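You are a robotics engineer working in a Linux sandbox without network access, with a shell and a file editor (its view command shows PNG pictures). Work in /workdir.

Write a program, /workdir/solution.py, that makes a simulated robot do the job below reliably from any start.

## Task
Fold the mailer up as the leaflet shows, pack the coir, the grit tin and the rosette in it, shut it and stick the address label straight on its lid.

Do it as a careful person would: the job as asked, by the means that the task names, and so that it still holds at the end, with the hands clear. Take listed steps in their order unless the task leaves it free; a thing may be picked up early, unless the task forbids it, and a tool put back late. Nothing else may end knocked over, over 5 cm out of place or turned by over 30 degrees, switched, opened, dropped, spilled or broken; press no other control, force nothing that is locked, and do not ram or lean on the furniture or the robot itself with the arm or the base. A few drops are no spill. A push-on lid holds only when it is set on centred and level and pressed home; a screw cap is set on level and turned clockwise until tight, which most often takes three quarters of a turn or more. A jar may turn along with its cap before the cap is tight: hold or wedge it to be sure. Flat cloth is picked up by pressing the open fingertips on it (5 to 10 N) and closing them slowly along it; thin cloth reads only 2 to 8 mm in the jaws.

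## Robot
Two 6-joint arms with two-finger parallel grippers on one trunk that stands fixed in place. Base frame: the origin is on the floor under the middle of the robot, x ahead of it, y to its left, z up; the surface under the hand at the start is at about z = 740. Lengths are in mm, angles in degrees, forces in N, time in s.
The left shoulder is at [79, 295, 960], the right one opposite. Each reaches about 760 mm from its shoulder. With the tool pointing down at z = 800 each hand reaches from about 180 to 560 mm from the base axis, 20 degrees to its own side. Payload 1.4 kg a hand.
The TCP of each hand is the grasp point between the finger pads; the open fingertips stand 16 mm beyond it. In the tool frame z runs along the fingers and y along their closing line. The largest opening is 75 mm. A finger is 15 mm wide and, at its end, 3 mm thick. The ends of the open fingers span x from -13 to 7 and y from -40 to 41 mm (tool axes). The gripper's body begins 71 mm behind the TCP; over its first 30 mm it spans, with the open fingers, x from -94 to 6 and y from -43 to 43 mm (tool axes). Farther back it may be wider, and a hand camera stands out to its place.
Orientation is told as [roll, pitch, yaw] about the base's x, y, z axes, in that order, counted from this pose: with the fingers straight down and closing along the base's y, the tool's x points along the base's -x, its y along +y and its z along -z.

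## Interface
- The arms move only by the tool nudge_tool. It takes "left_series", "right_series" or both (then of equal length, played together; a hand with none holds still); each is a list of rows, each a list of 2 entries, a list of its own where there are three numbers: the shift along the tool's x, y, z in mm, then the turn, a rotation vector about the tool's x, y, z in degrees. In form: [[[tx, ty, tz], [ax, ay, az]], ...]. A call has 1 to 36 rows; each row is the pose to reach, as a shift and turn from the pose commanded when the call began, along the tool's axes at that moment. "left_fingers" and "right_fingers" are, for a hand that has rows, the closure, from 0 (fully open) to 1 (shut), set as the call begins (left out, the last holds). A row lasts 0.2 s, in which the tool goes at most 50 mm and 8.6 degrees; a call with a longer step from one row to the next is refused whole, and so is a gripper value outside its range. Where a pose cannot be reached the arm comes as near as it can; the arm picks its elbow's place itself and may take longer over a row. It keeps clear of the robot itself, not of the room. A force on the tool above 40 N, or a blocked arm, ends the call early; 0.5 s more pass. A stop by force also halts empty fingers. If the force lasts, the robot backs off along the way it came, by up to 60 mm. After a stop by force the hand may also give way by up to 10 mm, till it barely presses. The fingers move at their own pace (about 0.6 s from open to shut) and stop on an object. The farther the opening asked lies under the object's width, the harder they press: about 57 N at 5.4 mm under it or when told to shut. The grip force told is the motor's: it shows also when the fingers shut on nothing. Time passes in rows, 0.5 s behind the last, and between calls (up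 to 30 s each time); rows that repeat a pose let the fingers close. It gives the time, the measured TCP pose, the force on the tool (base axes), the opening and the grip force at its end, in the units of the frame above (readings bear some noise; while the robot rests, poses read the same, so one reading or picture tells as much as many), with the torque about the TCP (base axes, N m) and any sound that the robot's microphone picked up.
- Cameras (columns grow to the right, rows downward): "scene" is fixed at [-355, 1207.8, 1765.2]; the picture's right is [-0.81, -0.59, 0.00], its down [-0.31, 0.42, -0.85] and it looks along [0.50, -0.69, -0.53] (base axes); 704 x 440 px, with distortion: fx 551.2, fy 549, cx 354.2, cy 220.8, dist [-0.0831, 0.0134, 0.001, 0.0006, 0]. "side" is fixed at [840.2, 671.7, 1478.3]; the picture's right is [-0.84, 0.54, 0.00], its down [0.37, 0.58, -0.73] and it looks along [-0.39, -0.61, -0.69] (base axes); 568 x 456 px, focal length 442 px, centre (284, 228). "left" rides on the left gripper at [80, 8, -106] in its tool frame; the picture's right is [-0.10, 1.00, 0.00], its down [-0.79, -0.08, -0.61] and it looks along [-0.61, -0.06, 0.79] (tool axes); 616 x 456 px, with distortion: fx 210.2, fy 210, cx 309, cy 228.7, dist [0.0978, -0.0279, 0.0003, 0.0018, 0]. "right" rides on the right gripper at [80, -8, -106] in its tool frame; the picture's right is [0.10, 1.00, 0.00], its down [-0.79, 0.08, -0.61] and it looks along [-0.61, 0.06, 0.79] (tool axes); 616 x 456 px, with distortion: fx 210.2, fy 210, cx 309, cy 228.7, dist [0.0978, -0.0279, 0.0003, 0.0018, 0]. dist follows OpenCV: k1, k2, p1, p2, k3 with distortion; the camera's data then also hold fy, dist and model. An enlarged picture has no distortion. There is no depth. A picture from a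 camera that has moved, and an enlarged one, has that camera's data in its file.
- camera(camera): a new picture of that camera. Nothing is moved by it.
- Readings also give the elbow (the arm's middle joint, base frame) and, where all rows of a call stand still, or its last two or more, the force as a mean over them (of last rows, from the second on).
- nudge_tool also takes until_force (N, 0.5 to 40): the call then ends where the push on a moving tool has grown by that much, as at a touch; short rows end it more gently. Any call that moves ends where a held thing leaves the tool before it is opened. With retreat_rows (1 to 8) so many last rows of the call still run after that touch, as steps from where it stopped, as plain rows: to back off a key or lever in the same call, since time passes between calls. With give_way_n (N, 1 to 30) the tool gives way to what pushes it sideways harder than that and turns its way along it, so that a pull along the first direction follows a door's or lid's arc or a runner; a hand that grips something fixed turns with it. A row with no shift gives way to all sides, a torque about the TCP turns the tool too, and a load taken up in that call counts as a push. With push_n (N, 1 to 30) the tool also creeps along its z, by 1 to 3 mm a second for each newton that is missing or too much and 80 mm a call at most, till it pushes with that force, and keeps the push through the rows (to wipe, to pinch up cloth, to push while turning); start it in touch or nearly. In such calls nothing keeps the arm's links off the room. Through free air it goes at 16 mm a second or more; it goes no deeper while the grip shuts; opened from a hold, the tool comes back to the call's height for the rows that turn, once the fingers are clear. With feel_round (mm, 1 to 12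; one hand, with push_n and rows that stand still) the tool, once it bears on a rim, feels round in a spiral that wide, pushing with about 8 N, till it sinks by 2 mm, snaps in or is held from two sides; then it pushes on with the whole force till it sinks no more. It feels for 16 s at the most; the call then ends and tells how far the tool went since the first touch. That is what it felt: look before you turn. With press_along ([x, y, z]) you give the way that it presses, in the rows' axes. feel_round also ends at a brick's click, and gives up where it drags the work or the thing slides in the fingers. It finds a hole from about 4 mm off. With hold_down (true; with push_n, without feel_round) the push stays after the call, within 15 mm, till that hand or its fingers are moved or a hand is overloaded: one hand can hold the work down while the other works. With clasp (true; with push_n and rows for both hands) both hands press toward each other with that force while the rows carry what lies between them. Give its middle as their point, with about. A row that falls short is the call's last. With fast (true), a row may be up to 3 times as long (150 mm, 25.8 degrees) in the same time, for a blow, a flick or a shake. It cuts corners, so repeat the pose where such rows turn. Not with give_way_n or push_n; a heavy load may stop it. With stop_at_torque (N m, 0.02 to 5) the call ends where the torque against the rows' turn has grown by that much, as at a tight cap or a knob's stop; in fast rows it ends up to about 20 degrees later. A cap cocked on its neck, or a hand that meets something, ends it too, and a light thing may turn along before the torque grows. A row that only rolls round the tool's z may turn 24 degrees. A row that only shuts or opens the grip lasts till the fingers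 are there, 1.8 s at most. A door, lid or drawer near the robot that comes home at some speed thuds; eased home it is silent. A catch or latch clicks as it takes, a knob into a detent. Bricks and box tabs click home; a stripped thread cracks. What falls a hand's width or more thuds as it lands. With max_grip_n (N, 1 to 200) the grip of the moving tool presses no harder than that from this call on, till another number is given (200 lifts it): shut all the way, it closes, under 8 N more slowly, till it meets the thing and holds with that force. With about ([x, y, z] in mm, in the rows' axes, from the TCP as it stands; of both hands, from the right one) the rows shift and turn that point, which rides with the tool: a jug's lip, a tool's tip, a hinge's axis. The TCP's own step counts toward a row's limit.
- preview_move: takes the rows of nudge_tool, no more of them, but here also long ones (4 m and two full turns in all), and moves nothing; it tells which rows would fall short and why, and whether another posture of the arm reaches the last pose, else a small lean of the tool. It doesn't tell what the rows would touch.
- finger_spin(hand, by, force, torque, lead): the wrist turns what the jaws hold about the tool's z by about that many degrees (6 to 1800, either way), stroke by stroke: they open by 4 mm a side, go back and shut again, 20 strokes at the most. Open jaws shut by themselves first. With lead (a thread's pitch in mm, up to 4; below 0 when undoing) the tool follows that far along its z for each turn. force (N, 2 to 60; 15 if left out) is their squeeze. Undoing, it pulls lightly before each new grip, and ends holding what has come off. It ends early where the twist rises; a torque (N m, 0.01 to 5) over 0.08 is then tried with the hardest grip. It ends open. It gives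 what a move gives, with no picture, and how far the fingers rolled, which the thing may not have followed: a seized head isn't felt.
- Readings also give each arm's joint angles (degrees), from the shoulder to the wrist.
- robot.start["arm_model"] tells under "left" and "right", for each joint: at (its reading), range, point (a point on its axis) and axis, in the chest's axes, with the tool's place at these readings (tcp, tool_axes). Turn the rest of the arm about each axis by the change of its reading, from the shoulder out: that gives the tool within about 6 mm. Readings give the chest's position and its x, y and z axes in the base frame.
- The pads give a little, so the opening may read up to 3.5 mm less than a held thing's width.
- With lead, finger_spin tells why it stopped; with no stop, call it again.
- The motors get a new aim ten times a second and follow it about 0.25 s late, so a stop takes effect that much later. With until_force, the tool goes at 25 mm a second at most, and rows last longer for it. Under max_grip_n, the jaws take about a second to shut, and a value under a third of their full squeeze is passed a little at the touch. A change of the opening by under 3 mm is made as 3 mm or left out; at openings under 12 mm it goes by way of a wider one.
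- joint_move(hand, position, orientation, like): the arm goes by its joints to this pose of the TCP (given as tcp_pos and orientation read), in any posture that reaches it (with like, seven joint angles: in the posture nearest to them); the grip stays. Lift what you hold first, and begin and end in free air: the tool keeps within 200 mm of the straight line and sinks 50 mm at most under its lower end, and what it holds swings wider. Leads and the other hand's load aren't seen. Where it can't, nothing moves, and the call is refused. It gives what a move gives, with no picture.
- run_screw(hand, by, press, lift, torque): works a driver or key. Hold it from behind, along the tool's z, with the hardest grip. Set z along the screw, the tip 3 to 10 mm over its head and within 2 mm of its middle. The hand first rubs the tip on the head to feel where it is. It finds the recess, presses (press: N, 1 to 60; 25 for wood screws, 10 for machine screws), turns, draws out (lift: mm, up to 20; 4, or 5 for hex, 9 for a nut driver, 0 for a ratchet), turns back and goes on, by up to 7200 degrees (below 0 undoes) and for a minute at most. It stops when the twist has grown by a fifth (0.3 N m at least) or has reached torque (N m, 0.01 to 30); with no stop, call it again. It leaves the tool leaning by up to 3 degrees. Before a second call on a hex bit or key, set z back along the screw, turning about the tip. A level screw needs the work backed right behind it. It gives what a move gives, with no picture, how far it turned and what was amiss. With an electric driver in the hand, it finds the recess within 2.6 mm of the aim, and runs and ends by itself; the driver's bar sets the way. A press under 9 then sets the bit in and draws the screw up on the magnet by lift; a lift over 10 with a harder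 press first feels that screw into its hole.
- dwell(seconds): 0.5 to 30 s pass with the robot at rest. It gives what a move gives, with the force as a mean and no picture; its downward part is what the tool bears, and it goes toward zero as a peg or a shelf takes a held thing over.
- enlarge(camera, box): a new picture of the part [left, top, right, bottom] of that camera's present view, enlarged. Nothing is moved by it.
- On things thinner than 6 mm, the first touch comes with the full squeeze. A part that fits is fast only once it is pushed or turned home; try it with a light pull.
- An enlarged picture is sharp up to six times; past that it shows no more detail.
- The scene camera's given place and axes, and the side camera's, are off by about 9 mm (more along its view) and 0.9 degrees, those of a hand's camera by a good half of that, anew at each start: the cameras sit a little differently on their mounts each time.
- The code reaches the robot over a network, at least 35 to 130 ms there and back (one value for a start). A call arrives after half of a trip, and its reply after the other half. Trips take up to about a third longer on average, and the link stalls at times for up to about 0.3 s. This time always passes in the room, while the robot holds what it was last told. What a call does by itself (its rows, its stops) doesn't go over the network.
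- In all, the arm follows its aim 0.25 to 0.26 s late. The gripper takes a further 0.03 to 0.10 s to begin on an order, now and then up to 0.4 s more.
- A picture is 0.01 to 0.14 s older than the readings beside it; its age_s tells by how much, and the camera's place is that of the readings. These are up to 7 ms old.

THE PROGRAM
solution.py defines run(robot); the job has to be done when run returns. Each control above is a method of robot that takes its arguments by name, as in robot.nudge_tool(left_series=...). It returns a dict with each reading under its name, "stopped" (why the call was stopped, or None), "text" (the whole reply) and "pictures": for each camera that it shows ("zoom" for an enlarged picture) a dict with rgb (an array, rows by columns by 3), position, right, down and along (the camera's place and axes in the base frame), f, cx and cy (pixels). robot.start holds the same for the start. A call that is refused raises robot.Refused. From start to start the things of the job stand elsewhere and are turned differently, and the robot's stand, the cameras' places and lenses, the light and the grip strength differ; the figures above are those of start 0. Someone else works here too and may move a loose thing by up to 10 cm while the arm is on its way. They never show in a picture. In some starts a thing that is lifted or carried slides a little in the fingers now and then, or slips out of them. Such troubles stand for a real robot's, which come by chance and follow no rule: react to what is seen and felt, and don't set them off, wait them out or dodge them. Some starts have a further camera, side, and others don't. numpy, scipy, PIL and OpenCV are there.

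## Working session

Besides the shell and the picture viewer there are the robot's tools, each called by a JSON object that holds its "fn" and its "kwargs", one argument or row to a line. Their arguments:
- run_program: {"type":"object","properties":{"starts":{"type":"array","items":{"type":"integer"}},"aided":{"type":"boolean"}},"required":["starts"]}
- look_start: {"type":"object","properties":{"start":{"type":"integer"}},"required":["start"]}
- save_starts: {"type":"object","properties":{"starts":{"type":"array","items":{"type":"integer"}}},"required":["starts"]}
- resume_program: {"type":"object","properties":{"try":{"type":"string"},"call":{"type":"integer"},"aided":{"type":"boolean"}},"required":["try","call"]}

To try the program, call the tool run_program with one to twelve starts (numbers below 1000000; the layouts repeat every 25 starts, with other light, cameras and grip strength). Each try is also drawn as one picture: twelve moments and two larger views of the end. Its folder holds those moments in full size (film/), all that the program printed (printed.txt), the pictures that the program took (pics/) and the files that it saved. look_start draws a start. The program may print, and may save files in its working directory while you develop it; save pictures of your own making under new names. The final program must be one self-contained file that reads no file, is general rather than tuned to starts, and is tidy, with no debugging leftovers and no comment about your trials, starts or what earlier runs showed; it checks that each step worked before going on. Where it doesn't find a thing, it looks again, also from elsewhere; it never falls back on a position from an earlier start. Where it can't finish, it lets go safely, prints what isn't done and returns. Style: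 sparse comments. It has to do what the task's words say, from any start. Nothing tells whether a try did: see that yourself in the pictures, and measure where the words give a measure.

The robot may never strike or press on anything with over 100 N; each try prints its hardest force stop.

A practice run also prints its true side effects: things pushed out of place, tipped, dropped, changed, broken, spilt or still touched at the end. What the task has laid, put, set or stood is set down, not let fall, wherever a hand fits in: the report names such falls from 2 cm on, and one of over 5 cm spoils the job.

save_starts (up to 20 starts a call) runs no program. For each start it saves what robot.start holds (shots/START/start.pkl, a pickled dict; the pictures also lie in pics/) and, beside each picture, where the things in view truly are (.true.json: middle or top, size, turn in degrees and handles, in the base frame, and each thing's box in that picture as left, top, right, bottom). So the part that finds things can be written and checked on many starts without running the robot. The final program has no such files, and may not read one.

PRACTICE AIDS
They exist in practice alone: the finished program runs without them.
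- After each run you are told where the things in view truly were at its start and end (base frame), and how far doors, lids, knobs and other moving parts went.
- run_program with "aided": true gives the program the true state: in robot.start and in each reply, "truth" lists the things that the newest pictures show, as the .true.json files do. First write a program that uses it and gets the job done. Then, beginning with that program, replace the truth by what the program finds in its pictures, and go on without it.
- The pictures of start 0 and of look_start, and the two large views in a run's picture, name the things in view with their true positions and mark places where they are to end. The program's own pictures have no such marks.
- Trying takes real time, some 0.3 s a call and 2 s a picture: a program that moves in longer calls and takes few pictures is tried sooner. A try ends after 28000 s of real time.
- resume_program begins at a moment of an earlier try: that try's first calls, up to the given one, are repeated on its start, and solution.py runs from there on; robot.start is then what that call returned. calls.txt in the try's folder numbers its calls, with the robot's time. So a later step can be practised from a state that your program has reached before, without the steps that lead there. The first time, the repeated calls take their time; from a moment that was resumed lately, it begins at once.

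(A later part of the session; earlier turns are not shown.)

```bash
cd /workdir && wc -l kin.py see.py bot.py eye.py job.py dev.py && cat job.py
```

```text
   55 kin.py
  253 see.py
  188 bot.py
  109 eye.py
  622 job.py
  144 dev.py
 1371 total
from eye import *
def clearance(B,M,points):
    "How far the things around stay from points that are given in the axes of M."
    P=points@M.R.T+M.o
    d=np.array([abs((P-F.o)@F.R)-size for F,size in B.things])
    return (norm(np.maximum(d,0),2)+np.minimum(d.max(2),0)).min(initial=25)
def spot(B,x,poses,turn=20,yaw=0,spare=5,slack=0):
    """The place near x and yaw where the mailer lies clear of the things around, and the hands reach their poses without meeting any.
    Its present place will do if that is worse by no more than slack."""
    now=B.place; card=(B.box.edges(now.o)[0]-now.o)@now.R; card=card[(card[:,2]<60)&(abs(card[:,1])>104)]
    hands=np.concatenate([HAND@T.T+p-ROOM.o for _,(p,T) in poses(ROOM)]); hands=hands[(hands[:,2]<88)&(abs(hands[:,1])>120)]
    def crowding(M):
        free=clearance(B,M,card)
        return -free+3*max(8-free,0)+.1*abs(M.o[1])+.7*abs(M.yaw-yaw)+.4*abs(M.o[0]-x)-slack*(M is now)
    places=[now]+[Frame(x+dx,y,a) for dx in (-45,-30,-15,0,15) if x+dx>=280 for y in range(-130,141,10) for a in range(-turn,turn+1,4)]; best=np.inf,None
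    for cost,M in sorted(zip(map(crowding,places),places),key=lambda c:c[0]):
        if cost>=best[0]: break
        cost+=2.5*max(0,12-clearance(B,M,hands))
        if cost>=best[0]: continue
        cost+=3*max(0,3-min(clearance(B,Frame(*(now.o+(M.o-now.o)*k)[:2],now.yaw+(M.yaw-now.yaw)*k),card) for k in (.3,.65)))
        cost+=4*max(0,spare-min(B.margin(h,pose) for h,pose in poses(M)))
        if cost<best[0]: best=cost,M
    best[1].cost=best[0]
    return best[1]
def drag(B,T,a,b,z=0,out=0):
    "Two fingertips press on the card and slide it to T."
    def P(F,h,up,pitch=None):
        A=rv((0,-(pitches[h] if pitch is None else pitch),0))@rv((-SG[h]*out,0,0))@DOWN
        return F.o+F.axes(h)@(a,b,z+up)-A@TIP,A
    pitches={h:max((0,10,20,30),key=lambda v:min(8,B.margin(h,P(B.place,h,90,v),P(T,h,70,v)))) for h in SG}
    for _ in range(3):
        B.travel({h:P(B.place,h,90) for h in SG},{L:0,R:0}); M=look(B,L)
        if norm(P(M,L,90)[0]-B.cmd[L][0])<25: break
    B.go({h:P(M,h,14) for h in SG},rest=1)
    for h in SG: B.feel(h)
    goal={h:B.pose(h)[0]+P(T,h,0)[0]-P(M,h,0)[0] for h in SG}
    for _ in range(3):
        d={h:(goal[h]-B.pose(h)[0])*(1,1,0) for h in SG}; far=max(map(norm,d.values())); n=int(far/12)+1
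        if far<5: break
        B.shift({h:[d[h]*min(1,i/n) for i in range(1,n+2)] for h in SG},push_n=6,along=-UP)
    for h in SG: B.level(h)
    B.shift({h:[UP*z for z in (4,15,40,70)] for h in SG}); B.sync(L,R); B.expect(T)
    B.travel({h:lookout(T,h) for h in SG}); look(B,L,15)
def holding(B,h): return 1<B.width(h)<14
def off(M,T): return norm(M.o-T.o)+3*abs(M.yaw-T.yaw)
def pry_pose(M,h,z,roll=0):
    return turned(M(h,(206,162,z),lean(-15.6,5.7),pad=(0,37.5,0)),M.o+M.axes(h)@(206,95,0),M.R[:,0]*SG[h]*roll)
def pry(B,h,bias):
    "One fingertip pins the lid, the other bears on the wing's edge, and the hand rolls the wing up."
    P=lambda M,z: pry_pose(M,h,z)
    M=approach(B,h,lambda M:P(M,80),75); B.go({h:P(M,22)},rest=1); B.settle(h); B.go({h:P(M,10)}); B.feel(h)
    inward=-M.axes(h)[:,1]; axis=np.cross(UP,inward); half=vec(0,37.5*np.sign(B.cmd[h][1][:,1]@inward),0); p=B.pose(h)[0]
    B.shift({h:[inward*min(24,5*i) for i in range(1,8)]},push_n=3,along=-UP)
    B.shift({h:[-inward*(18-(B.pose(h)[0]-p)@inward)]*2},push_n=3,along=-UP)
    press=dict(push_n=21,along=-UP); B.shift({h:[0*UP]*5},**press)
    for _ in range(12):
        if vec(*B.last[h+'_moment'])@axis<-.0075*B.force(h)[2]: break
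        B.turn(h,axis,1.2,TIP-half,**press)
    if bias: B.turn(h,axis,bias,TIP-half,**press)
    B.jaws(h,0,6,max_grip_n=9,**press)
    held=B.width(h)>62
    if held: B.turn(h,axis,36,TIP+half,**press)
    B.jaws(h,75,max_grip_n=200); B.sync(h); B.shift({h:[(UP-inward*.4)*z for z in (4,8,12,25,40)]}); B.sync(h)
    return held
def wing_pose(M,h,wall,lid,wing,skew=0,r=69,out=0,z=0):
    "The hand on its wing. wall and lid are counted from the table, and skew turns the hand in the wing's plane."
    run=vec(cd(lid),0,sd(lid)); across=vec(0,cd(wing),0)+vec(-sd(lid),0,cd(lid))*sd(wing)
    return M(h,vec(64+69*cd(wall),93+out,1.5+69*sd(wall)+z)+r*run+56*across,across*cd(skew)+run*sd(skew),-run,vec(-3,0,-2))
def pinch_wing(B,h):
    "Slides a finger under the wing that has been pried up, and closes on it."
    M=approach(B,h,lambda M:wing_pose(M,h,0,0,35,out=45,z=75),46,**{h+'_wing':8}); inward=-M.axes(h)[:,1]
    P=lambda out,z=0: wing_pose(M,h,0,0,35,out=out,z=z); lacking=lambda: (P(0)[0]-B.pose(h)[0])@inward
    B.go({h:[P(32,30),P(32,8)]},{h:46},rest=1); B.settle(h); B.feel(h,4)
    for _ in range(3):
        B.sync(h); B.go({h:lifted(B.cmd[h],3.5)},rest=1); B.settle(h); B.shift({h:[inward*lacking()*min(1,i/5) for i in range(1,7)]})
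        if lacking()<6: break
    B.jaws(h,0,4); B.cmd[h]=P(0)[0]+B.cmd[h][0]-B.pose(h)[0],B.cmd[h][1]
def pin_pose(M,h,z): return M(h,(-32,35,z),lean(-18,10),0)
def wing_spot(B,h,slack=0):
    grips=[(0,0,35,0,69,32,8),(0,0,35,0,69,45,75),(12,12,33),(25,25,30),(45,45,26,3),(70,70,20,10),(46,46,18,16)]
    return spot(B,310,lambda M:[(h,pry_pose(M,h,12,44)),(OTHER[h],pin_pose(M,OTHER[h],0))]+[(h,wing_pose(M,h,*v)) for v in grips],slack=slack)
def crease_spot(B,h):
    o=OTHER[h]; grips=[(46,46,18,16),(144,144,-10,32,69,0,-10),(160,138,-10,32,66,0,-4),(158,102,4,26,66),(100,80,6,26,66,0,14)]
    return spot(B,405,lambda M:[(h,wing_pose(M,h,*v)) for v in grips]+[(o,crease_pose(M,o,22,50,56))],yaw=4*SG[h])
def crease_pose(M,h,a,b,z,ahead=7): return M(h,(a,b,z),lean(ahead,5),0)
def grip_wing(B,h):
    "Takes the wing where it stands in the air, unless the hand has it."
    for _ in range(3):
        if holding(B,h): return
        B.jaws(h,44); B.go({h:drawn(B.cmd[h],45)}); M=review(B,h,shift=15,back=20,lid=15,**{h+'_wing':10}); wall=B.box.A['back']; lid=wall+B.box.A['lid']
        pose=wing_pose(M,h,wall,lid,B.box.A[h+' wing'],np.interp(lid,(25,46,90),(3,16,26)),66)
        B.travel({h:drawn(pose,50)},{h:44}); B.go({h:pose},step=15,rest=1); B.settle(h); B.jaws(h,0)
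    need(holding(B,h),'the wing cannot be held')
def take_wing(B):
    "Gets a wing between one hand's fingers."
    B.first=h=B.first or min(SG,key=lambda h:wing_spot(B,h).cost+crease_spot(B,h).cost)
    if B.box.A['back']>14: return grip_wing(B,h)
    for bias in (0,1.2,2.4,0,-1.2,1.2):
        for _ in range(4):
            T=wing_spot(B,h,8)
            if off(B.place,T)<10: break
            drag(B,T,10,135)
        if not pry(B,h,bias): continue
        B.expect(**{h+'_wing':12}); pinch_wing(B,h)
        if holding(B,h): return
        B.jaws(h,46); B.go({h:lifted(drawn(B.cmd[h],40),60)}); review(B,h,**{h+'_wing':8})
    raise Failed('the blank could not be lifted')
def raise_back(B):
    "Swings the back wall up by the wing while the other hand pins the base."
    h=B.first; o=OTHER[h]; M=B.place; wall=B.box.A['back']
    G=lambda angle,wing,skew=0,**k: wing_pose(M,h,angle,angle,wing,skew,**k)
    H=lambda z: pin_pose(M,o,z)
    B.travel({o:H(70)},{o:0})
    if wall<35:
        B.go({o:H(14)},rest=1); B.hold(o,22)
        B.go({h:[G(*v) for v in [(12,33),(25,30),(45,26,3),(70,20,10),(90,15,22),(70,16,20),(46,18,16)] if v[0]>wall]},step=12,rest=1); B.unhold(o,30*UP)
    wall=np.clip(wall,46,70); B.expect(back=wall-8); need(holding(B,h),'the wing slipped out')
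    M=crease_spot(B,h); B.go({h:G(wall,18,16),o:H(40)},step=15); B.go({o:H(14)},rest=1); B.hold(o,22)
    B.go({h:[G(70,16,22),G(90,10,30),G(104,0,32),G(106,0,32,z=-10)]},step=12,rest=1); B.unhold(o,M.axes(o)@(-12,10,25))
    B.go({o:[M(o,(-55,120,60),lean(-20,10),0),M(o,(-45,210,130),lean(-14,8),0)]})
    B.go({h:[G(125,-5,32,z=-10),G(144,-10,32,z=-10)],o:M(o,(40,220,130),lean(-3,5),0)},step=16,rest=1)
    B.expect(M,back=60,lid=0,**{h+'_wing':0}); need(holding(B,h),'the wing slipped out')
def crease_back(B):
    "Presses the back wall nearly flat, so that it springs back to upright."
    h=B.first; o=OTHER[h]; B.expect(back=137,lid=8,**{h+'_wing':-5}); M=look(B,o,12,free=False,back=10,lid=12,**{h+'_wing':8})
    out=(B.cmd[h][0]-wing_pose(M,h,144,144,-10,32)[0])@M.axes(h)[:,1]; B.expect(back=75,lid=0)
    print('out',out)  #D
    G=lambda wall,lid,wing=-10,force=0,z=0,skew=32: lead(h,wing_pose(M,h,wall,lid,wing,skew,66,out,z),force*M.R@(sd(lid),0,-cd(lid)))
    P=lambda *v: crease_pose(M,o,*v)
    B.go({o:[P(22,50,110,0),P(22,50,56)]},rest=1)
    for wall,force in ((142,3),(156,7),(167,6),(173,6),(178,5)):
        B.go({h:G(min(wall,160),138,z=-4),o:lead(o,P(64+57*cd(wall),50,2+60*sd(wall)),M.R@(-force,0,-2*force),TIP)},step=5,rest=1)
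    B.go({h:[G(158,120,-3,3),G(158,102,4,4,skew=26)]},step=8,rest=1)
    B.go({h:[G(155,124,-2,skew=26),G(138,122,0,skew=26)],o:[B.cmd[o],P(20,50,60)]},step=12); B.go({o:[P(40,70,110,0),P(90,230,130,0)]})
    B.go({h:[G(120,100,4,0,8,26),G(100,80,6,0,14,26)]},step=12,rest=1); B.expect(M,back=85,lid=-22,left_back_ear=-38,right_back_ear=-38,**{h+'_wing':2})
def wall_pose(M,h,angle,wall=None,depth=34,width=0):
    "The hand at an angle to the base, with the front wall's edge on the lower finger."
    wall=angle if wall is None else wall; up=vec(-cd(angle),0,sd(angle))
    return M(h,vec(-64-69.5*cd(wall),52,1.5+69.5*sd(wall))-depth*up+width/2*vec(sd(angle),0,cd(angle)),up*cd(24)+(0,sd(24),0),0)
def reared(M,angle):
    "The box tipped backward about the foot of its back wall."
    F=M.moved(); F.o,F.R=turned((M.o,M.R),M.o+64*M.R[:,0],M.R[:,1]*angle)
    return F
def rear_pose(M,h,angle,z=10): return wing_pose(M,h,80-angle,56-angle,5,26,66,z=z)
def front_poses(M,h):
    o=OTHER[h]; F=reared(M.moved(-10),12)
    return [(h,rear_pose(M,h,17)),(h,drawn(rear_pose(M,h,17),42)),(o,wall_pose(F,o,52,0,0,56)),(o,wall_pose(F,o,52)),(o,wall_pose(M.moved(10),o,91))]
def front_edge(B,h):
    "How high the front wall's edge stands over the table."
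    wall=B.box.A['front']
    return (B.box.o+B.box.R@(-64-69.5*cd(wall),52*SG[h],69.5*sd(wall)))[2]-TABLE
def take_front(B,h):
    "Gets a finger under the front wall's edge and closes on it."
    F=B.place; F.o,F.R=B.box.o,B.box.R; pitch=np.degrees(np.arcsin(-F.R[2,0])); angle=max(50,62-pitch); wall=min(angle,B.box.A['front'])
    P=lambda *v: wall_pose(F,h,angle,*v); depth=min(34,(front_edge(B,h)-12)/sd(angle+pitch))
    B.travel({h:lifted(P(wall,0,56),40)},{h:75}); B.settle(h); B.go({h:[P(wall,0,56),P(wall,depth,58)]},step=12,rest=1)
    for k,width in ((.25,45),(.55,24),(1,0)): B.insist({h:P(wall+(angle-wall)*k,34,width)},{h:width},rest=2)
    if not holding(B,h): B.jaws(h,75); B.leave(h,drawn(B.cmd[h],70))
    return holding(B,h)
def tip_back(B,h):
    "The box is tipped backward by the wing, so that the other hand can take the front wall."
    o=OTHER[h]; grip_wing(B,h); was=B.place; M=spot(B,380,lambda M:front_poses(M,h),32,12*SG[h]); half=Frame(*(was.o+M.o)[:2]/2,(was.yaw+M.yaw)/2); z=18
    print(M.o,M.yaw,M.cost)  #D
    B.go({h:[rear_pose(half,h,-20,14),rear_pose(M,h,-10,14),rear_pose(M,h,5,14),rear_pose(M,h,17,z)]},step=12,rest=1)
    F=reared(M.moved(12),10); B.box=Mailer(F.o,F.R,B.box.A); B.expect(back=76,lid=-28)
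    for attempt in range(4):
        need(holding(B,h),'the wing slipped out')
        B.travel({o:lifted(lookout(B.place,o),25)},{o:75}); look(B,o,18,5,front=2+4*attempt,back=6,lid=8,**{h+'_wing':7})
        print('edge',front_edge(B,o))  #D
        if front_edge(B,o)<36 and z<70: z+=min(36,52-front_edge(B,o)); B.go({h:rear_pose(M,h,17,z)},step=12,rest=1); B.box.o[2]+=12
        elif take_front(B,o): break
    B.jaws(h,36); B.go({h:drawn(B.cmd[h],42)},step=15); B.expect(B.place,back=86,lid=-23,**{h+'_wing':0})
def raise_front(B):
    "Stands the front wall up, and keeps hold of it."
    h=B.first; o=OTHER[h]
    if B.box.A['front']<15: tip_back(B,h)
    else: take_front(B,o)
    need(holding(B,o),'the front wall was missed'); M=B.place
    B.go({o:[lifted(wall_pose(M,o,76),12),wall_pose(M,o,91)]},step=10,turn=4,rest=1); B.expect(front=40); need(holding(B,o),'the front wall slipped out')
    B.expect(front=85); review(B,h,0,shift=15,front=7,back=6,lid=6,**{h+'_wing':8})
def tow(B,h,T):
    "Slides the box, held by a wall, to T."
    B.go({h:carried(B.cmd[h],B.place,T)},step=15,turn=4,rest=2); B.expect(T)
# For each angle of an ear: how far out and how high it is pushed, and the hand's heading and leans.
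BACK_EAR=vec((-46,50,26,268,5,48),(0,47,24,272,12,47),(30,45,25,268,0,48),(50,42,31,264,-28,49),(70,39,35,238,-37,28),(90,36,36,197,-34,22),(170,44,36,198,-37,20))
FRONT_EAR=vec((0,42,36,208,-8,8),(90,42,36,208,-12,15),(170,44,36,208,0,21))
def ear_pose(M,h,end,wall,angle,gap=4,force=0,beyond=0,up=0):
    "end is -1 for a front ear and 1 for a back ear."
    angles,*table=(BACK_EAR if end>0 else FRONT_EAR).T; r,z,cam,ahead,out=(np.interp(angle,angles,v) for v in table); r+=beyond
    n=vec(-end*cd(angle),-sd(angle),0); p=vec(end*(64+z*cd(wall)/sd(wall)-r*sd(angle)),100+r*cd(angle),z+up)-n*gap
    return lead(h,M(h,p,lean(ahead,out),cam,vec(4,0,16)),M.axes(h)@n*force)
def ear_poses(M,h):
    return [(h,ear_pose(M,h,end,88,*v)) for end,*v in ((1,-46,28,0,42),(1,-20),(1,0),(1,30),(1,50),(1,80),(1,176),(-1,0,24),(-1,176))]
def fold_ear(B,h,end,again):
    "Bends an ear far enough in to stay in; each further try takes it nearer its crease."
    wall='back' if end>0 else 'front'; ear=h+' '+wall+' ear'; start=-46 if end>0 and B.box.A[ear]<20 else 0; M=B.place
    P=lambda *v,**k: ear_pose(M,h,end,B.box.A[wall],*v,**k)
    behind=[M(h,(45,205,112),lean(-14,32),245),P(start,28,beyond=45,up=25),P(start,28,beyond=42),P(start,28,beyond=4)] if end>0 else [P(0,24,beyond=10,up=75),P(0,24,beyond=8)]
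    B.travel({h:behind[0]},{h:0}); B.go({h:behind[1:]},rest=1)
    B.go({h:[P(a,4,2,-5*again,-4*again) for a in (start,start/2,0,30,50,70,90,120,140,160)]+[P(176,4,5)]},step=8,rest=2)
    B.go({h:[P(140),P(110),P(100,up=25),P(100,up=70)]},step=15,rest=1)
    B.expect(**{ear:85}); look(B,h,12,front=4,back=3,lid=3,**{h+'_front_ear':35 if end<0 else 2,h+'_back_ear':45 if end>0 else 5})
def fold_ears(B,h):
    for end,ear in ((1,' back ear'),(-1,' front ear')):
        for again in range(3):
            if B.box.A[h+ear]>=80: break
            if end<0 and h==B.first and (again or B.box.A['front']>89.5): set_front(B,h,85.5,2.6)
            fold_ear(B,h,end,again)
        need(B.box.A[h+ear]>=62,'the '+h+ear+' does not stay in')
    B.travel({h:B.place(h,(-40,140,150),lean(-15,15),-130)})
def set_front(B,h,angle,within):
    "Turns the front wall with the other hand, which holds it. Past upright, its ears would jam on the table."
    o=OTHER[h]
    for _ in range(6):
        M=review(B,h,front=6,back=5,lid=4,**{h+'_front_ear':6,h+'_back_ear':6}); more=angle-B.box.A['front']
        if abs(more)<within: return M
        B.go({o:turned(B.cmd[o],M.o-64*M.R[:,0],M.R[:,1]*more)},rest=2); B.expect(front=angle)
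< truncated lines 226-390 >
...ep=12,rest=1)
        raise
def unpacked(B):
    "The goods whose colour is not seen at their place in the box."
    M=approach(B,L,lambda M:M(L,(-15,20,135),lean(-15,5)),0); cam=B.shot(L).view(B.err)
    for name in GOODS: B.judge_thing(name,spy(cam,name,3,M,90),cam)  #D
    def there(name,blob):
        X=((cam.on(blob,TABLE+24)-M.o)@M.R)[:,:2]; a,b=X.mean(0)
        return abs(a)<55 and abs(b-GOODS[name][2])<35 and 400<cv2.contourArea(cv2.convexHull(X.astype(np.float32)))<6000
    return [name for name in GOODS if not any(there(name,blob) for blob in blobs(cam,name)) and not spy(cam,name,3,M,90)]
def astray(B,name):
    "Whether a thing that is not seen at its place in the box has still to be packed."
    try: scout(B,L,name)
    except Failed: return name not in B.packed
    return (abs(B.place.local(L,B.seen[name].o)[:2])>(64,100)).any()
def pack(B):
    left=list(GOODS)
    for _ in range(5):
        try:
            # A hand that has to lean far needs the board cleared first.
            for name in sorted(left,key=lambda name:grasps(B,name,B.seen[name])[0][1]>33):
                carry(B,name); B.packed.add(name)
        except Failed as trouble:
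            print(trouble)  #D
            B.jaws(L,min(75,B.width(L)+12),max_grip_n=200); rise(B)
        left=[name for name in unpacked(B) if astray(B,name)]
        if not left: return
    raise Failed('not packed: '+', '.join(left))
def lid_angle(B): return B.box.A['back']+B.box.A['lid']-90
def on_lid(lid,u,v=0):
    "A point u along the lid from its hinge and v off its inner face; lid is counted from upright."
    return vec(64-u*sd(lid)-v*cd(lid),0,70+u*cd(lid)-v*sd(lid))
def hold_front(B,h,b,out):
    P=lambda M,z,a=-63: M(h,(a,b,z),lean(0,out),0)
    M=approach(B,h,lambda M:P(M,120,-80),30); B.go({h:[P(M,85),P(M,45)]},rest=1); B.settle(h); B.jaws(h,0)
    need(B.width(h)>1,'the front wall was missed')
def leave_front(B,h):
    B.jaws(h,30); B.sync(h); B.shift({h:[B.place.axes(h)@(-z/8,z/3,z) for z in (10,30,50,80,110)]}); B.travel({h:lookout(B.place,h)})
def turn_wing(B,h):
    "Pinches a wing and turns it forward."
    M=B.place; lid=lid_angle(B); wing=max(B.box.A[h+' wing'],-lid/2); P=lambda lid,wing: wing_pose(M,h,90,90+lid,wing,38,72)
    B.travel({h:drawn(P(lid,wing),60)},{h:44}); B.go({h:P(lid,wing)},rest=1); B.jaws(h,0)
    if B.width(h)>1: B.go({h:[P(lid+(8-lid)*k,wing+(104-wing)*k) for k in (.25,.5,.75,1)]+[P(4,80),P(0,56)]},step=12,rest=1)
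    B.jaws(h,30); B.leave(h,drawn(B.cmd[h],55))
    B.expect(lid=lid/2+90-B.box.A['back'],**{h+'_wing':45}); review(B,h,0,shift=12,lid=8,**{h+'_wing':22})
def squeeze_wing(B,h):
    "The front finger pushes a wing inward, and the jaws press it onto the lid."
    M=B.place; lid=lid_angle(B); run=on_lid(lid,1)-on_lid(lid,0)
    def P(b,ahead,width,force=0):
        pose=M(h,on_lid(lid,64,ahead-width/2)+(0,b,0),run*sd(24)+(0,cd(24),0),-run)
        return lead(h,pose,M.axes(h)@(0,-force,0),TIP)
    B.travel({h:drawn(P(150,36,60),45)},{h:60}); B.go({h:P(150,36,60)},rest=1); B.settle(h); B.go({h:[P(75,34,60,2),P(54,26,60,2)]},step=10,rest=1)
    for b,ahead,width in ((49,22,42),(48,19,29),(48,15,19)): B.insist({h:P(b,ahead,width,1)},{h:width},rest=2)
    for b in (56,48,62):
        if B.width(h)>24: B.insist({h:P(b,20,38,1)},{h:B.width(h)+5},rest=1); B.insist({h:P(b,15,19,1)},{h:19-(b-48)/4},rest=2)
    B.insist({h:P(56,28,46)},{h:46}); B.leave(h,[P(105,32,46),drawn(P(130,32,46),50)])
    B.expect(**{h+'_wing':85}); review(B,h,0,shift=12,lid=8,**{h+'_wing':22})
def fold_wing(B,h):
    review(B,h,0,lid=8,**{h+'_wing':8})
    for _ in range(5):
        if B.box.A[h+' wing']<40: turn_wing(B,h)
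        elif B.box.A[h+' wing']<78: squeeze_wing(B,h)
    need(B.box.A[h+' wing']>70,'the '+h+' wing does not stay in')
def bring(B,h,T):
    "Tows the box to T while the other hand watches."
    for _ in range(3):
        if off(B.place,T)<12: return
        tow(B,h,T); review(B,OTHER[h],shift=12)
def fold_flaps(B):
    "One hand holds the front wall and keeps the box where the other hand reaches the flaps."
    B.travel({L:lookout(B.place,L)})
    if B.box.A['tuck']>66: return
    need(lid_angle(B)<35,'the lid is stuck half shut')
    if B.box.A['left wing']<70: hold_front(B,R,66,23); bring(B,R,Frame(378,5,5)); fold_wing(B,L); leave_front(B,R)
    hold_front(B,L,56,45); bring(B,L,Frame(380,20,-5)); fold_wing(B,R)
    for _ in range(4):
        if B.box.A['tuck']<44 or lid_angle(B)>-1: fold_tuck(B,R)
    bring(B,L,Frame(404,14,2)); leave_front(B,L); need(B.box.A['tuck']>30,'the tuck flap does not stay in')
def way(angle): return vec(-sd(angle),0,cd(angle))
def tuck_pose(M,h,lid,angle):
    "The hand on the tuck flap, whose angle is counted from upright."
    out=np.interp(angle,[20,70],[38,28])
    return M(h,on_lid(lid,125)+30*way(angle)+(0,35,0),way(max(angle,3))*cd(out)+(0,sd(out),0),0)
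def fold_tuck(B,h):
    M=review(B,h,56,lid=8,tuck=8); lid=lid_angle(B); now=lid+B.box.A['tuck']; P=lambda *v: tuck_pose(M,h,*v)
    B.travel({h:drawn(P(lid,now),70)}); B.go({h:P(lid,now)},rest=1); B.jaws(h,0)
    if B.width(h)>1: B.go({h:[P(-5,max(now,25)),P(-8,50),P(-12,76),P(-30,80),P(-10,62),P(-5,48)]},step=12,turn=5,rest=1)
    B.jaws(h,30); B.leave(h,drawn(B.cmd[h],70),rest=1); B.expect(lid=-10,tuck=50); review(B,h,shift=12,lid=8,tuck=22)
def shut_pose(M,h,lid,tuck,width,tilt,force=0,gap=2):
    "The near fingertip on the tuck flap."
    pose=M(h,on_lid(lid,125)+45*way(lid+tuck)-gap*way(lid+tuck+90)+(0,10,0),lean(-tilt,8),0,pad=way(tilt+90)*width/2)
    return lead(h,pose,M.R@way(lid+tuck+90)*force,TIP)
def pinch_tuck(B,h):
    "Tips the lid forward and pinches the tuck flap toward it. The lid is kept upright, or the box would slide."
    review(B,h,lid=6,tuck=8); lid=lid_angle(B); tuck=B.box.A['tuck']; bent=tuck>66; more=max(0,lid-8)*bent
    start=lambda M: shut_pose(M,h,lid,tuck,75,lid+3 if bent else 28,0,12 if bent else 18)
    def pinch(*keys):
        for lid,bend,width,tilt,force in keys:
            if bend>tuck: B.insist({h:shut_pose(B.place,h,lid+more,bend,width,tilt+more,force)},{h:width},step=8,rest=1)
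        B.expect(lid=lid+more+94-B.box.A['back'],tuck=bend-5)
        return glance(B,h,10,lid=6,tuck=12) and B.box.A['tuck']>bend-25
    M=approach(B,h,lambda M:drawn(start(M),35+25*bent),75,OTHER[h]); B.go({h:start(M)},rest=1); B.settle(h)
    if not bent:
        B.go({h:[shut_pose(M,h,*v) for v in ((lid+4,tuck,75,26),(max(17,lid+6),tuck+10,75,20,1),(max(15,lid),77,75,16,2))]},step=8,rest=1)
    need(pinch((7,89,66,11,2),(3,103,56,7,2),(5,119,44,3,1.5)),'the tuck flap does not bend in')
    need(pinch((14,132,37,0,1),(22,140,34,0,0)),'the tuck flap sprang out')
def lower_lid(B,h):
    "Leads the pinched tuck flap in. The wings may push the box along as they enter."
    for keys in [((34,12),(46,24))]+[((56,33),(64,40),(72,47))]*3:
        was=lid_angle(B); keys=[key for key in keys if key[0]>was]
        for lid,tilt in keys: B.insist({h:shut_pose(B.place,h,lid,140,34,tilt)},step=8,rest=1)
        if keys: B.expect(lid=lid+86-B.box.A['back'])
        glance(B,OTHER[h],12,lid=12,tuck=6); glance(B,h,4,lid=4,tuck=12)
        if B.sabotage_lid(): raise Failed('sabotage')  #D
        if lid_angle(B)>63: return
    raise Failed('the lid does not come down')
def shut(B,h):
    "One hand holds the tuck flap in; the other presses the lid home."
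    o=OTHER[h]; pinch_tuck(B,h); lower_lid(B,h); M=B.place
    Q=lambda lid,gap: M(o,on_lid(lid,55,-gap)+(0,45,0),lean(-3,25),0)
    B.travel({o:Q(72,70)},{o:0}); B.go({o:Q(72,2)},step=10,rest=1); B.insist({h:drawn(B.cmd[h],55)},step=8,rest=1)
    B.go({o:[Q(lid,-3) for lid in (80,86,92)]},step=5,rest=1); need(55<B.tip(o)[2]-TABLE<85,'the lid does not go home'); B.hold(o,15)
    B.go({h:lifted(carried(B.cmd[h],M,M.moved(0,SG[h]*60)),25)}); B.travel({h:lookout(M,h)}); B.unhold(o,70*UP)
    B.expect(lid=85,tuck=90,left_wing=90,right_wing=90); review(B,o,shift=15,lid=14,tuck=8)
def shut_box(B):
    if lid_angle(B)<82: shut(B,L)
    need(lid_angle(B)>82,'the lid does not stay shut'); B.expect(lid=180-B.box.A['back'],tuck=88)
def label_pose(F,slew,tilt,z,back=0,a=0,roll=0):
    "The right hand on the outer front corner of the label, which is bent up by tilt; z is the height of the bend."
    end=way(90-tilt); up=end*cd(slew)+(0,sd(slew),0); bend=vec(a-15.3,39,z)
    pose=F(R,bend+end*16+up*back,up,np.cross(way(-tilt),up))
    return turned(pose,F.o+F.axes(R)@(bend*(1,.45,1)),-roll*F.R[:,0])
PEEL=[(26,71,28),(22,71),(22,90,0,0,8),(24,150)]
def slews(B,F):
    "The angles by which the hand may slew outward at the feeder, the best first."
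    def cost(slew):
        poses=[label_pose(F,slew,*v) for v in PEEL]
        return abs(slew)/8-min(10,B.margin(R,*poses))+max(0,-B.off_wall(R,poses[0]))
    return sorted(range(-40,46,5),key=cost)
def stick_pose(M,slew,z,back=0):
    "The label's corner z over the lid. A hand that slews far is rolled up, to keep its lower finger off the lid."
    roll=np.interp(z,(0,30),(.4*max(0,slew-15),-8))
    return label_pose(M,slew,24,70+z-22*sd(max(0,roll)),back,61.3-np.sqrt(61.3**2-min(z,30)**2),roll)
def press_pose(M,a,b,z): return M(L,(a,b,70+z),lean(5,20),0)
def watch_pose(M): return M(L,(50,105,175),lean(0,15))
def feeder_view(F): return F(R,(-35,0,165),lean(-10,0))
def choose_slew(B):
    "Looks at the label from close by, and picks the angle by which the hand slews outward to take it."
    park(B,L,R); F=close_in(B,R,'label',feeder_view,0); ranked=slews(B,F); B.things[0]=obstacles(B)[0]
    B.slew=next((v for v in ranked if all(B.reaches(R,label_pose(F,v,*pose)) for pose in PEEL)),ranked[0])
    print(B.slew,ranked[:4],'wall',B.wall,F.o,F.yaw)  #D
def label_spot(B):
    holds=lambda M:[stick_pose(M.moved(turn=turn),B.slew,*v) for v in ((70,),(2,),(2,40)) for turn in (-8,0)]
    return spot(B,410,lambda M:[(R,pose) for pose in holds(M)]+[(L,press_pose(M,32,-33,10)),(L,watch_pose(M))],52,slack=20)
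def turn_box(B):
    "Turns the shut box so that the hand with the label can reach its lid."
    choose_slew(B)
    for _ in range(2):
        if off(B.place,label_spot(B))<10: return
        for _ in range(3):
            T=label_spot(B)
            print(T.o,T.yaw,T.cost)  #D
            if off(B.place,T)<10: break
            drag(B,T,0,75,70,14)
        choose_slew(B)
def peel(B):
    "Pinches a corner of the label that stands over the feeder, and peels it up from there."
    F=B.seen['label']; P=lambda *v,**k: label_pose(F,B.slew,*v,**k)
    B.travel({R:P(35,110,30)},{R:36}); B.travel({R:P(*PEEL[0])}); B.settle(R); B.go({R:P(22,71)},step=10,rest=1); B.settle(R)
    B.go({R:P(22,75)},{R:14},rest=2); B.jaws(R,0,4); pinched=B.tip(R)[2]
    for z,roll in ((79,2),(83,4),(86,6),(88,8),(90,10),(92,12)):
        B.go({R:P(22,z,roll=roll)},step=10,rest=2)
        if B.tip(R)[2]>pinched+7: break
    for z in (96,104): B.go({R:P(22,z)},step=10,rest=2); need(B.force(R)[2]>-14,'the label does not come off')
    B.go({R:P(*PEEL[3])},step=12,turn=2)
def held_label(B,slew):
    "How far the label has shifted and turned in the fingers, or None if it is not seen there."
    (p,T),(p0,T0)=B.pose(R),label_pose(ROOM,slew,0,0); Q=T@T0.T
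    return slip(B.shot(L).view(B.err),p+Q@(ROOM.o+(-15.3,-39,0)-p0),Q)
def dab(B,M,*spots):
    for a,b in spots:
        B.go({L:[press_pose(M,a,b,24),press_pose(M,a,b,9)]},rest=1); B.feel(L,12); B.shift({L:[UP*z for z in (5,15,30,30)]}); B.sync(L)
def offer(B):
    "Brings the label over the lid, high enough for its hanging end; gives how it sits in the fingers, if it is seen."
    B.go({R:lifted(B.cmd[R],max(0,950-B.cmd[R][0][2]))},step=15); review(B,L,0)
    M=approach(B,R,lambda M:stick_pose(M,B.slew,135),eye=L,step=20); B.go({R:stick_pose(M,B.slew,62)},step=15,rest=1); B.settle(R)
    B.travel({L:watch_pose(M)})
    return held_label(B,B.slew)
def stick(B):
    "Lays the label's far end on the lid, pins it and draws the fingers off the near end."
    found=offer(B)
    print('slip',found)  #D
    if found is None:
        F=B.seen['label']; B.travel({R:lifted(B.cmd[R],70),L:lookout(B.place,L)}); B.travel({R:lifted(feeder_view(F),55)},step=20)
        need(spy(B.shot(R).view(B.err),'label',FOOT['label'],F) is None,'the label stayed on the feeder'); found=offer(B)
    M=B.place; a,b,turn=(0,0,0) if found is None else found; P=lambda *v: stick_pose(M.moved(-a,-b),B.slew-turn,*v)
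    B.go({R:P(55)},rest=1); B.settle(R); B.go({R:[P(z) for z in (44,36,28,20,11,2)]},step=3,rest=2)
    B.travel({L:press_pose(M,32,0,50)}); dab(B,M,(32,0),(32,-33)); B.go({L:[press_pose(M,8,-33,18),press_pose(M,8,-33,8)]},rest=1); B.hold(L,15)
    B.jaws(R,12); B.hold(L,15); B.go({R:P(2,40)},step=5,rest=1); B.unhold(L,25*UP); B.go({R:P(65,50)}); B.travel({R:lookout(M,R)})
def press(B):
    M=approach(B,L,lambda M:press_pose(M,0,0,50),0,R); dab(B,M,(0,0),(32,33),(0,33),(-30,33),(-30,-33),(-30,0))
    B.go({L:press_pose(M,-30,0,60)}); M=review(B,L,lid=3); need(lid_angle(B)>82,'the lid has come open')
    F=spy(B.shot(L).view(B.err),'label',70,M,60)
    print('label',F and (M.local(L,F.o),F.yaw-M.yaw))  #D
    need(F and abs((F.yaw-M.yaw+90)%180-90)<8,'the label is not seen straight on the lid')
def prepare(B):
    B.box=survey(B)
    B.set_gauge(B.box)  #D
    scout(B,L,*GOODS); scout(B,R,'label'); B.things=obstacles(B)
def release(B):
    "Lets go with both hands and takes them clear."
    B.pressed.clear()
    for h in SG:
        if B.width(h)>1: B.jaws(h,min(75,B.width(h)+28),max_grip_n=200)
        B.sync(h); back=drawn(B.cmd[h],45*cd(np.degrees(np.arcsin(-B.cmd[h][1][2,2]))))
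        B.go({h:[back,lifted(back,max(20,905-back[0][2]))]},step=15); B.sync(h)
def take_stock(B):
    "Looks at a mailer that has been let go of, whose loose parts have sprung back."
    A=B.box.A; B.expect(B.place); loose=dict(back=15,lid=12,left_wing=15,right_wing=15,tuck=12)
    if A['front']>15 and max(A['left inner'],A['right inner'])<80: A['front']=45; loose.update(front=20,left_front_ear=15,right_front_ear=15)
    if A['tuck']>70 and lid_angle(B)<82: A['lid']-=lid_angle(B)/2; A['tuck']*=.57; loose.update(lid=18,tuck=22)
    for h in (OTHER[B.first],B.first): review(B,h,0,shift=18,**loose)
STEPS={'finding the things':[prepare],
 'raising the back wall':[take_wing,raise_back,crease_back],
 'the front wall, the ears and the first side wall':[raise_front,first_ears,second_ears,first_side],
 'the second side wall':[second_side],
 'setting the box down':[to_packing],
 'packing':[pack],
 'shutting the box':[fold_flaps,shut_box],
 'sticking the label on':[turn_box,peel,stick],
 'pressing the label down':[press]}
def run(robot):
    B=Bot(robot); todo=list(STEPS); failures=0
    while todo and failures<3:
        try:
            if failures and B.first: take_stock(B)
            for stage in STEPS[todo[0]]: stage(B)
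            todo.pop(0); failures=0
        except Exception as trouble:
            print(todo[0]+':',trouble); failures+=1; release(B)
    if todo: print('not done:','; '.join(todo))
```

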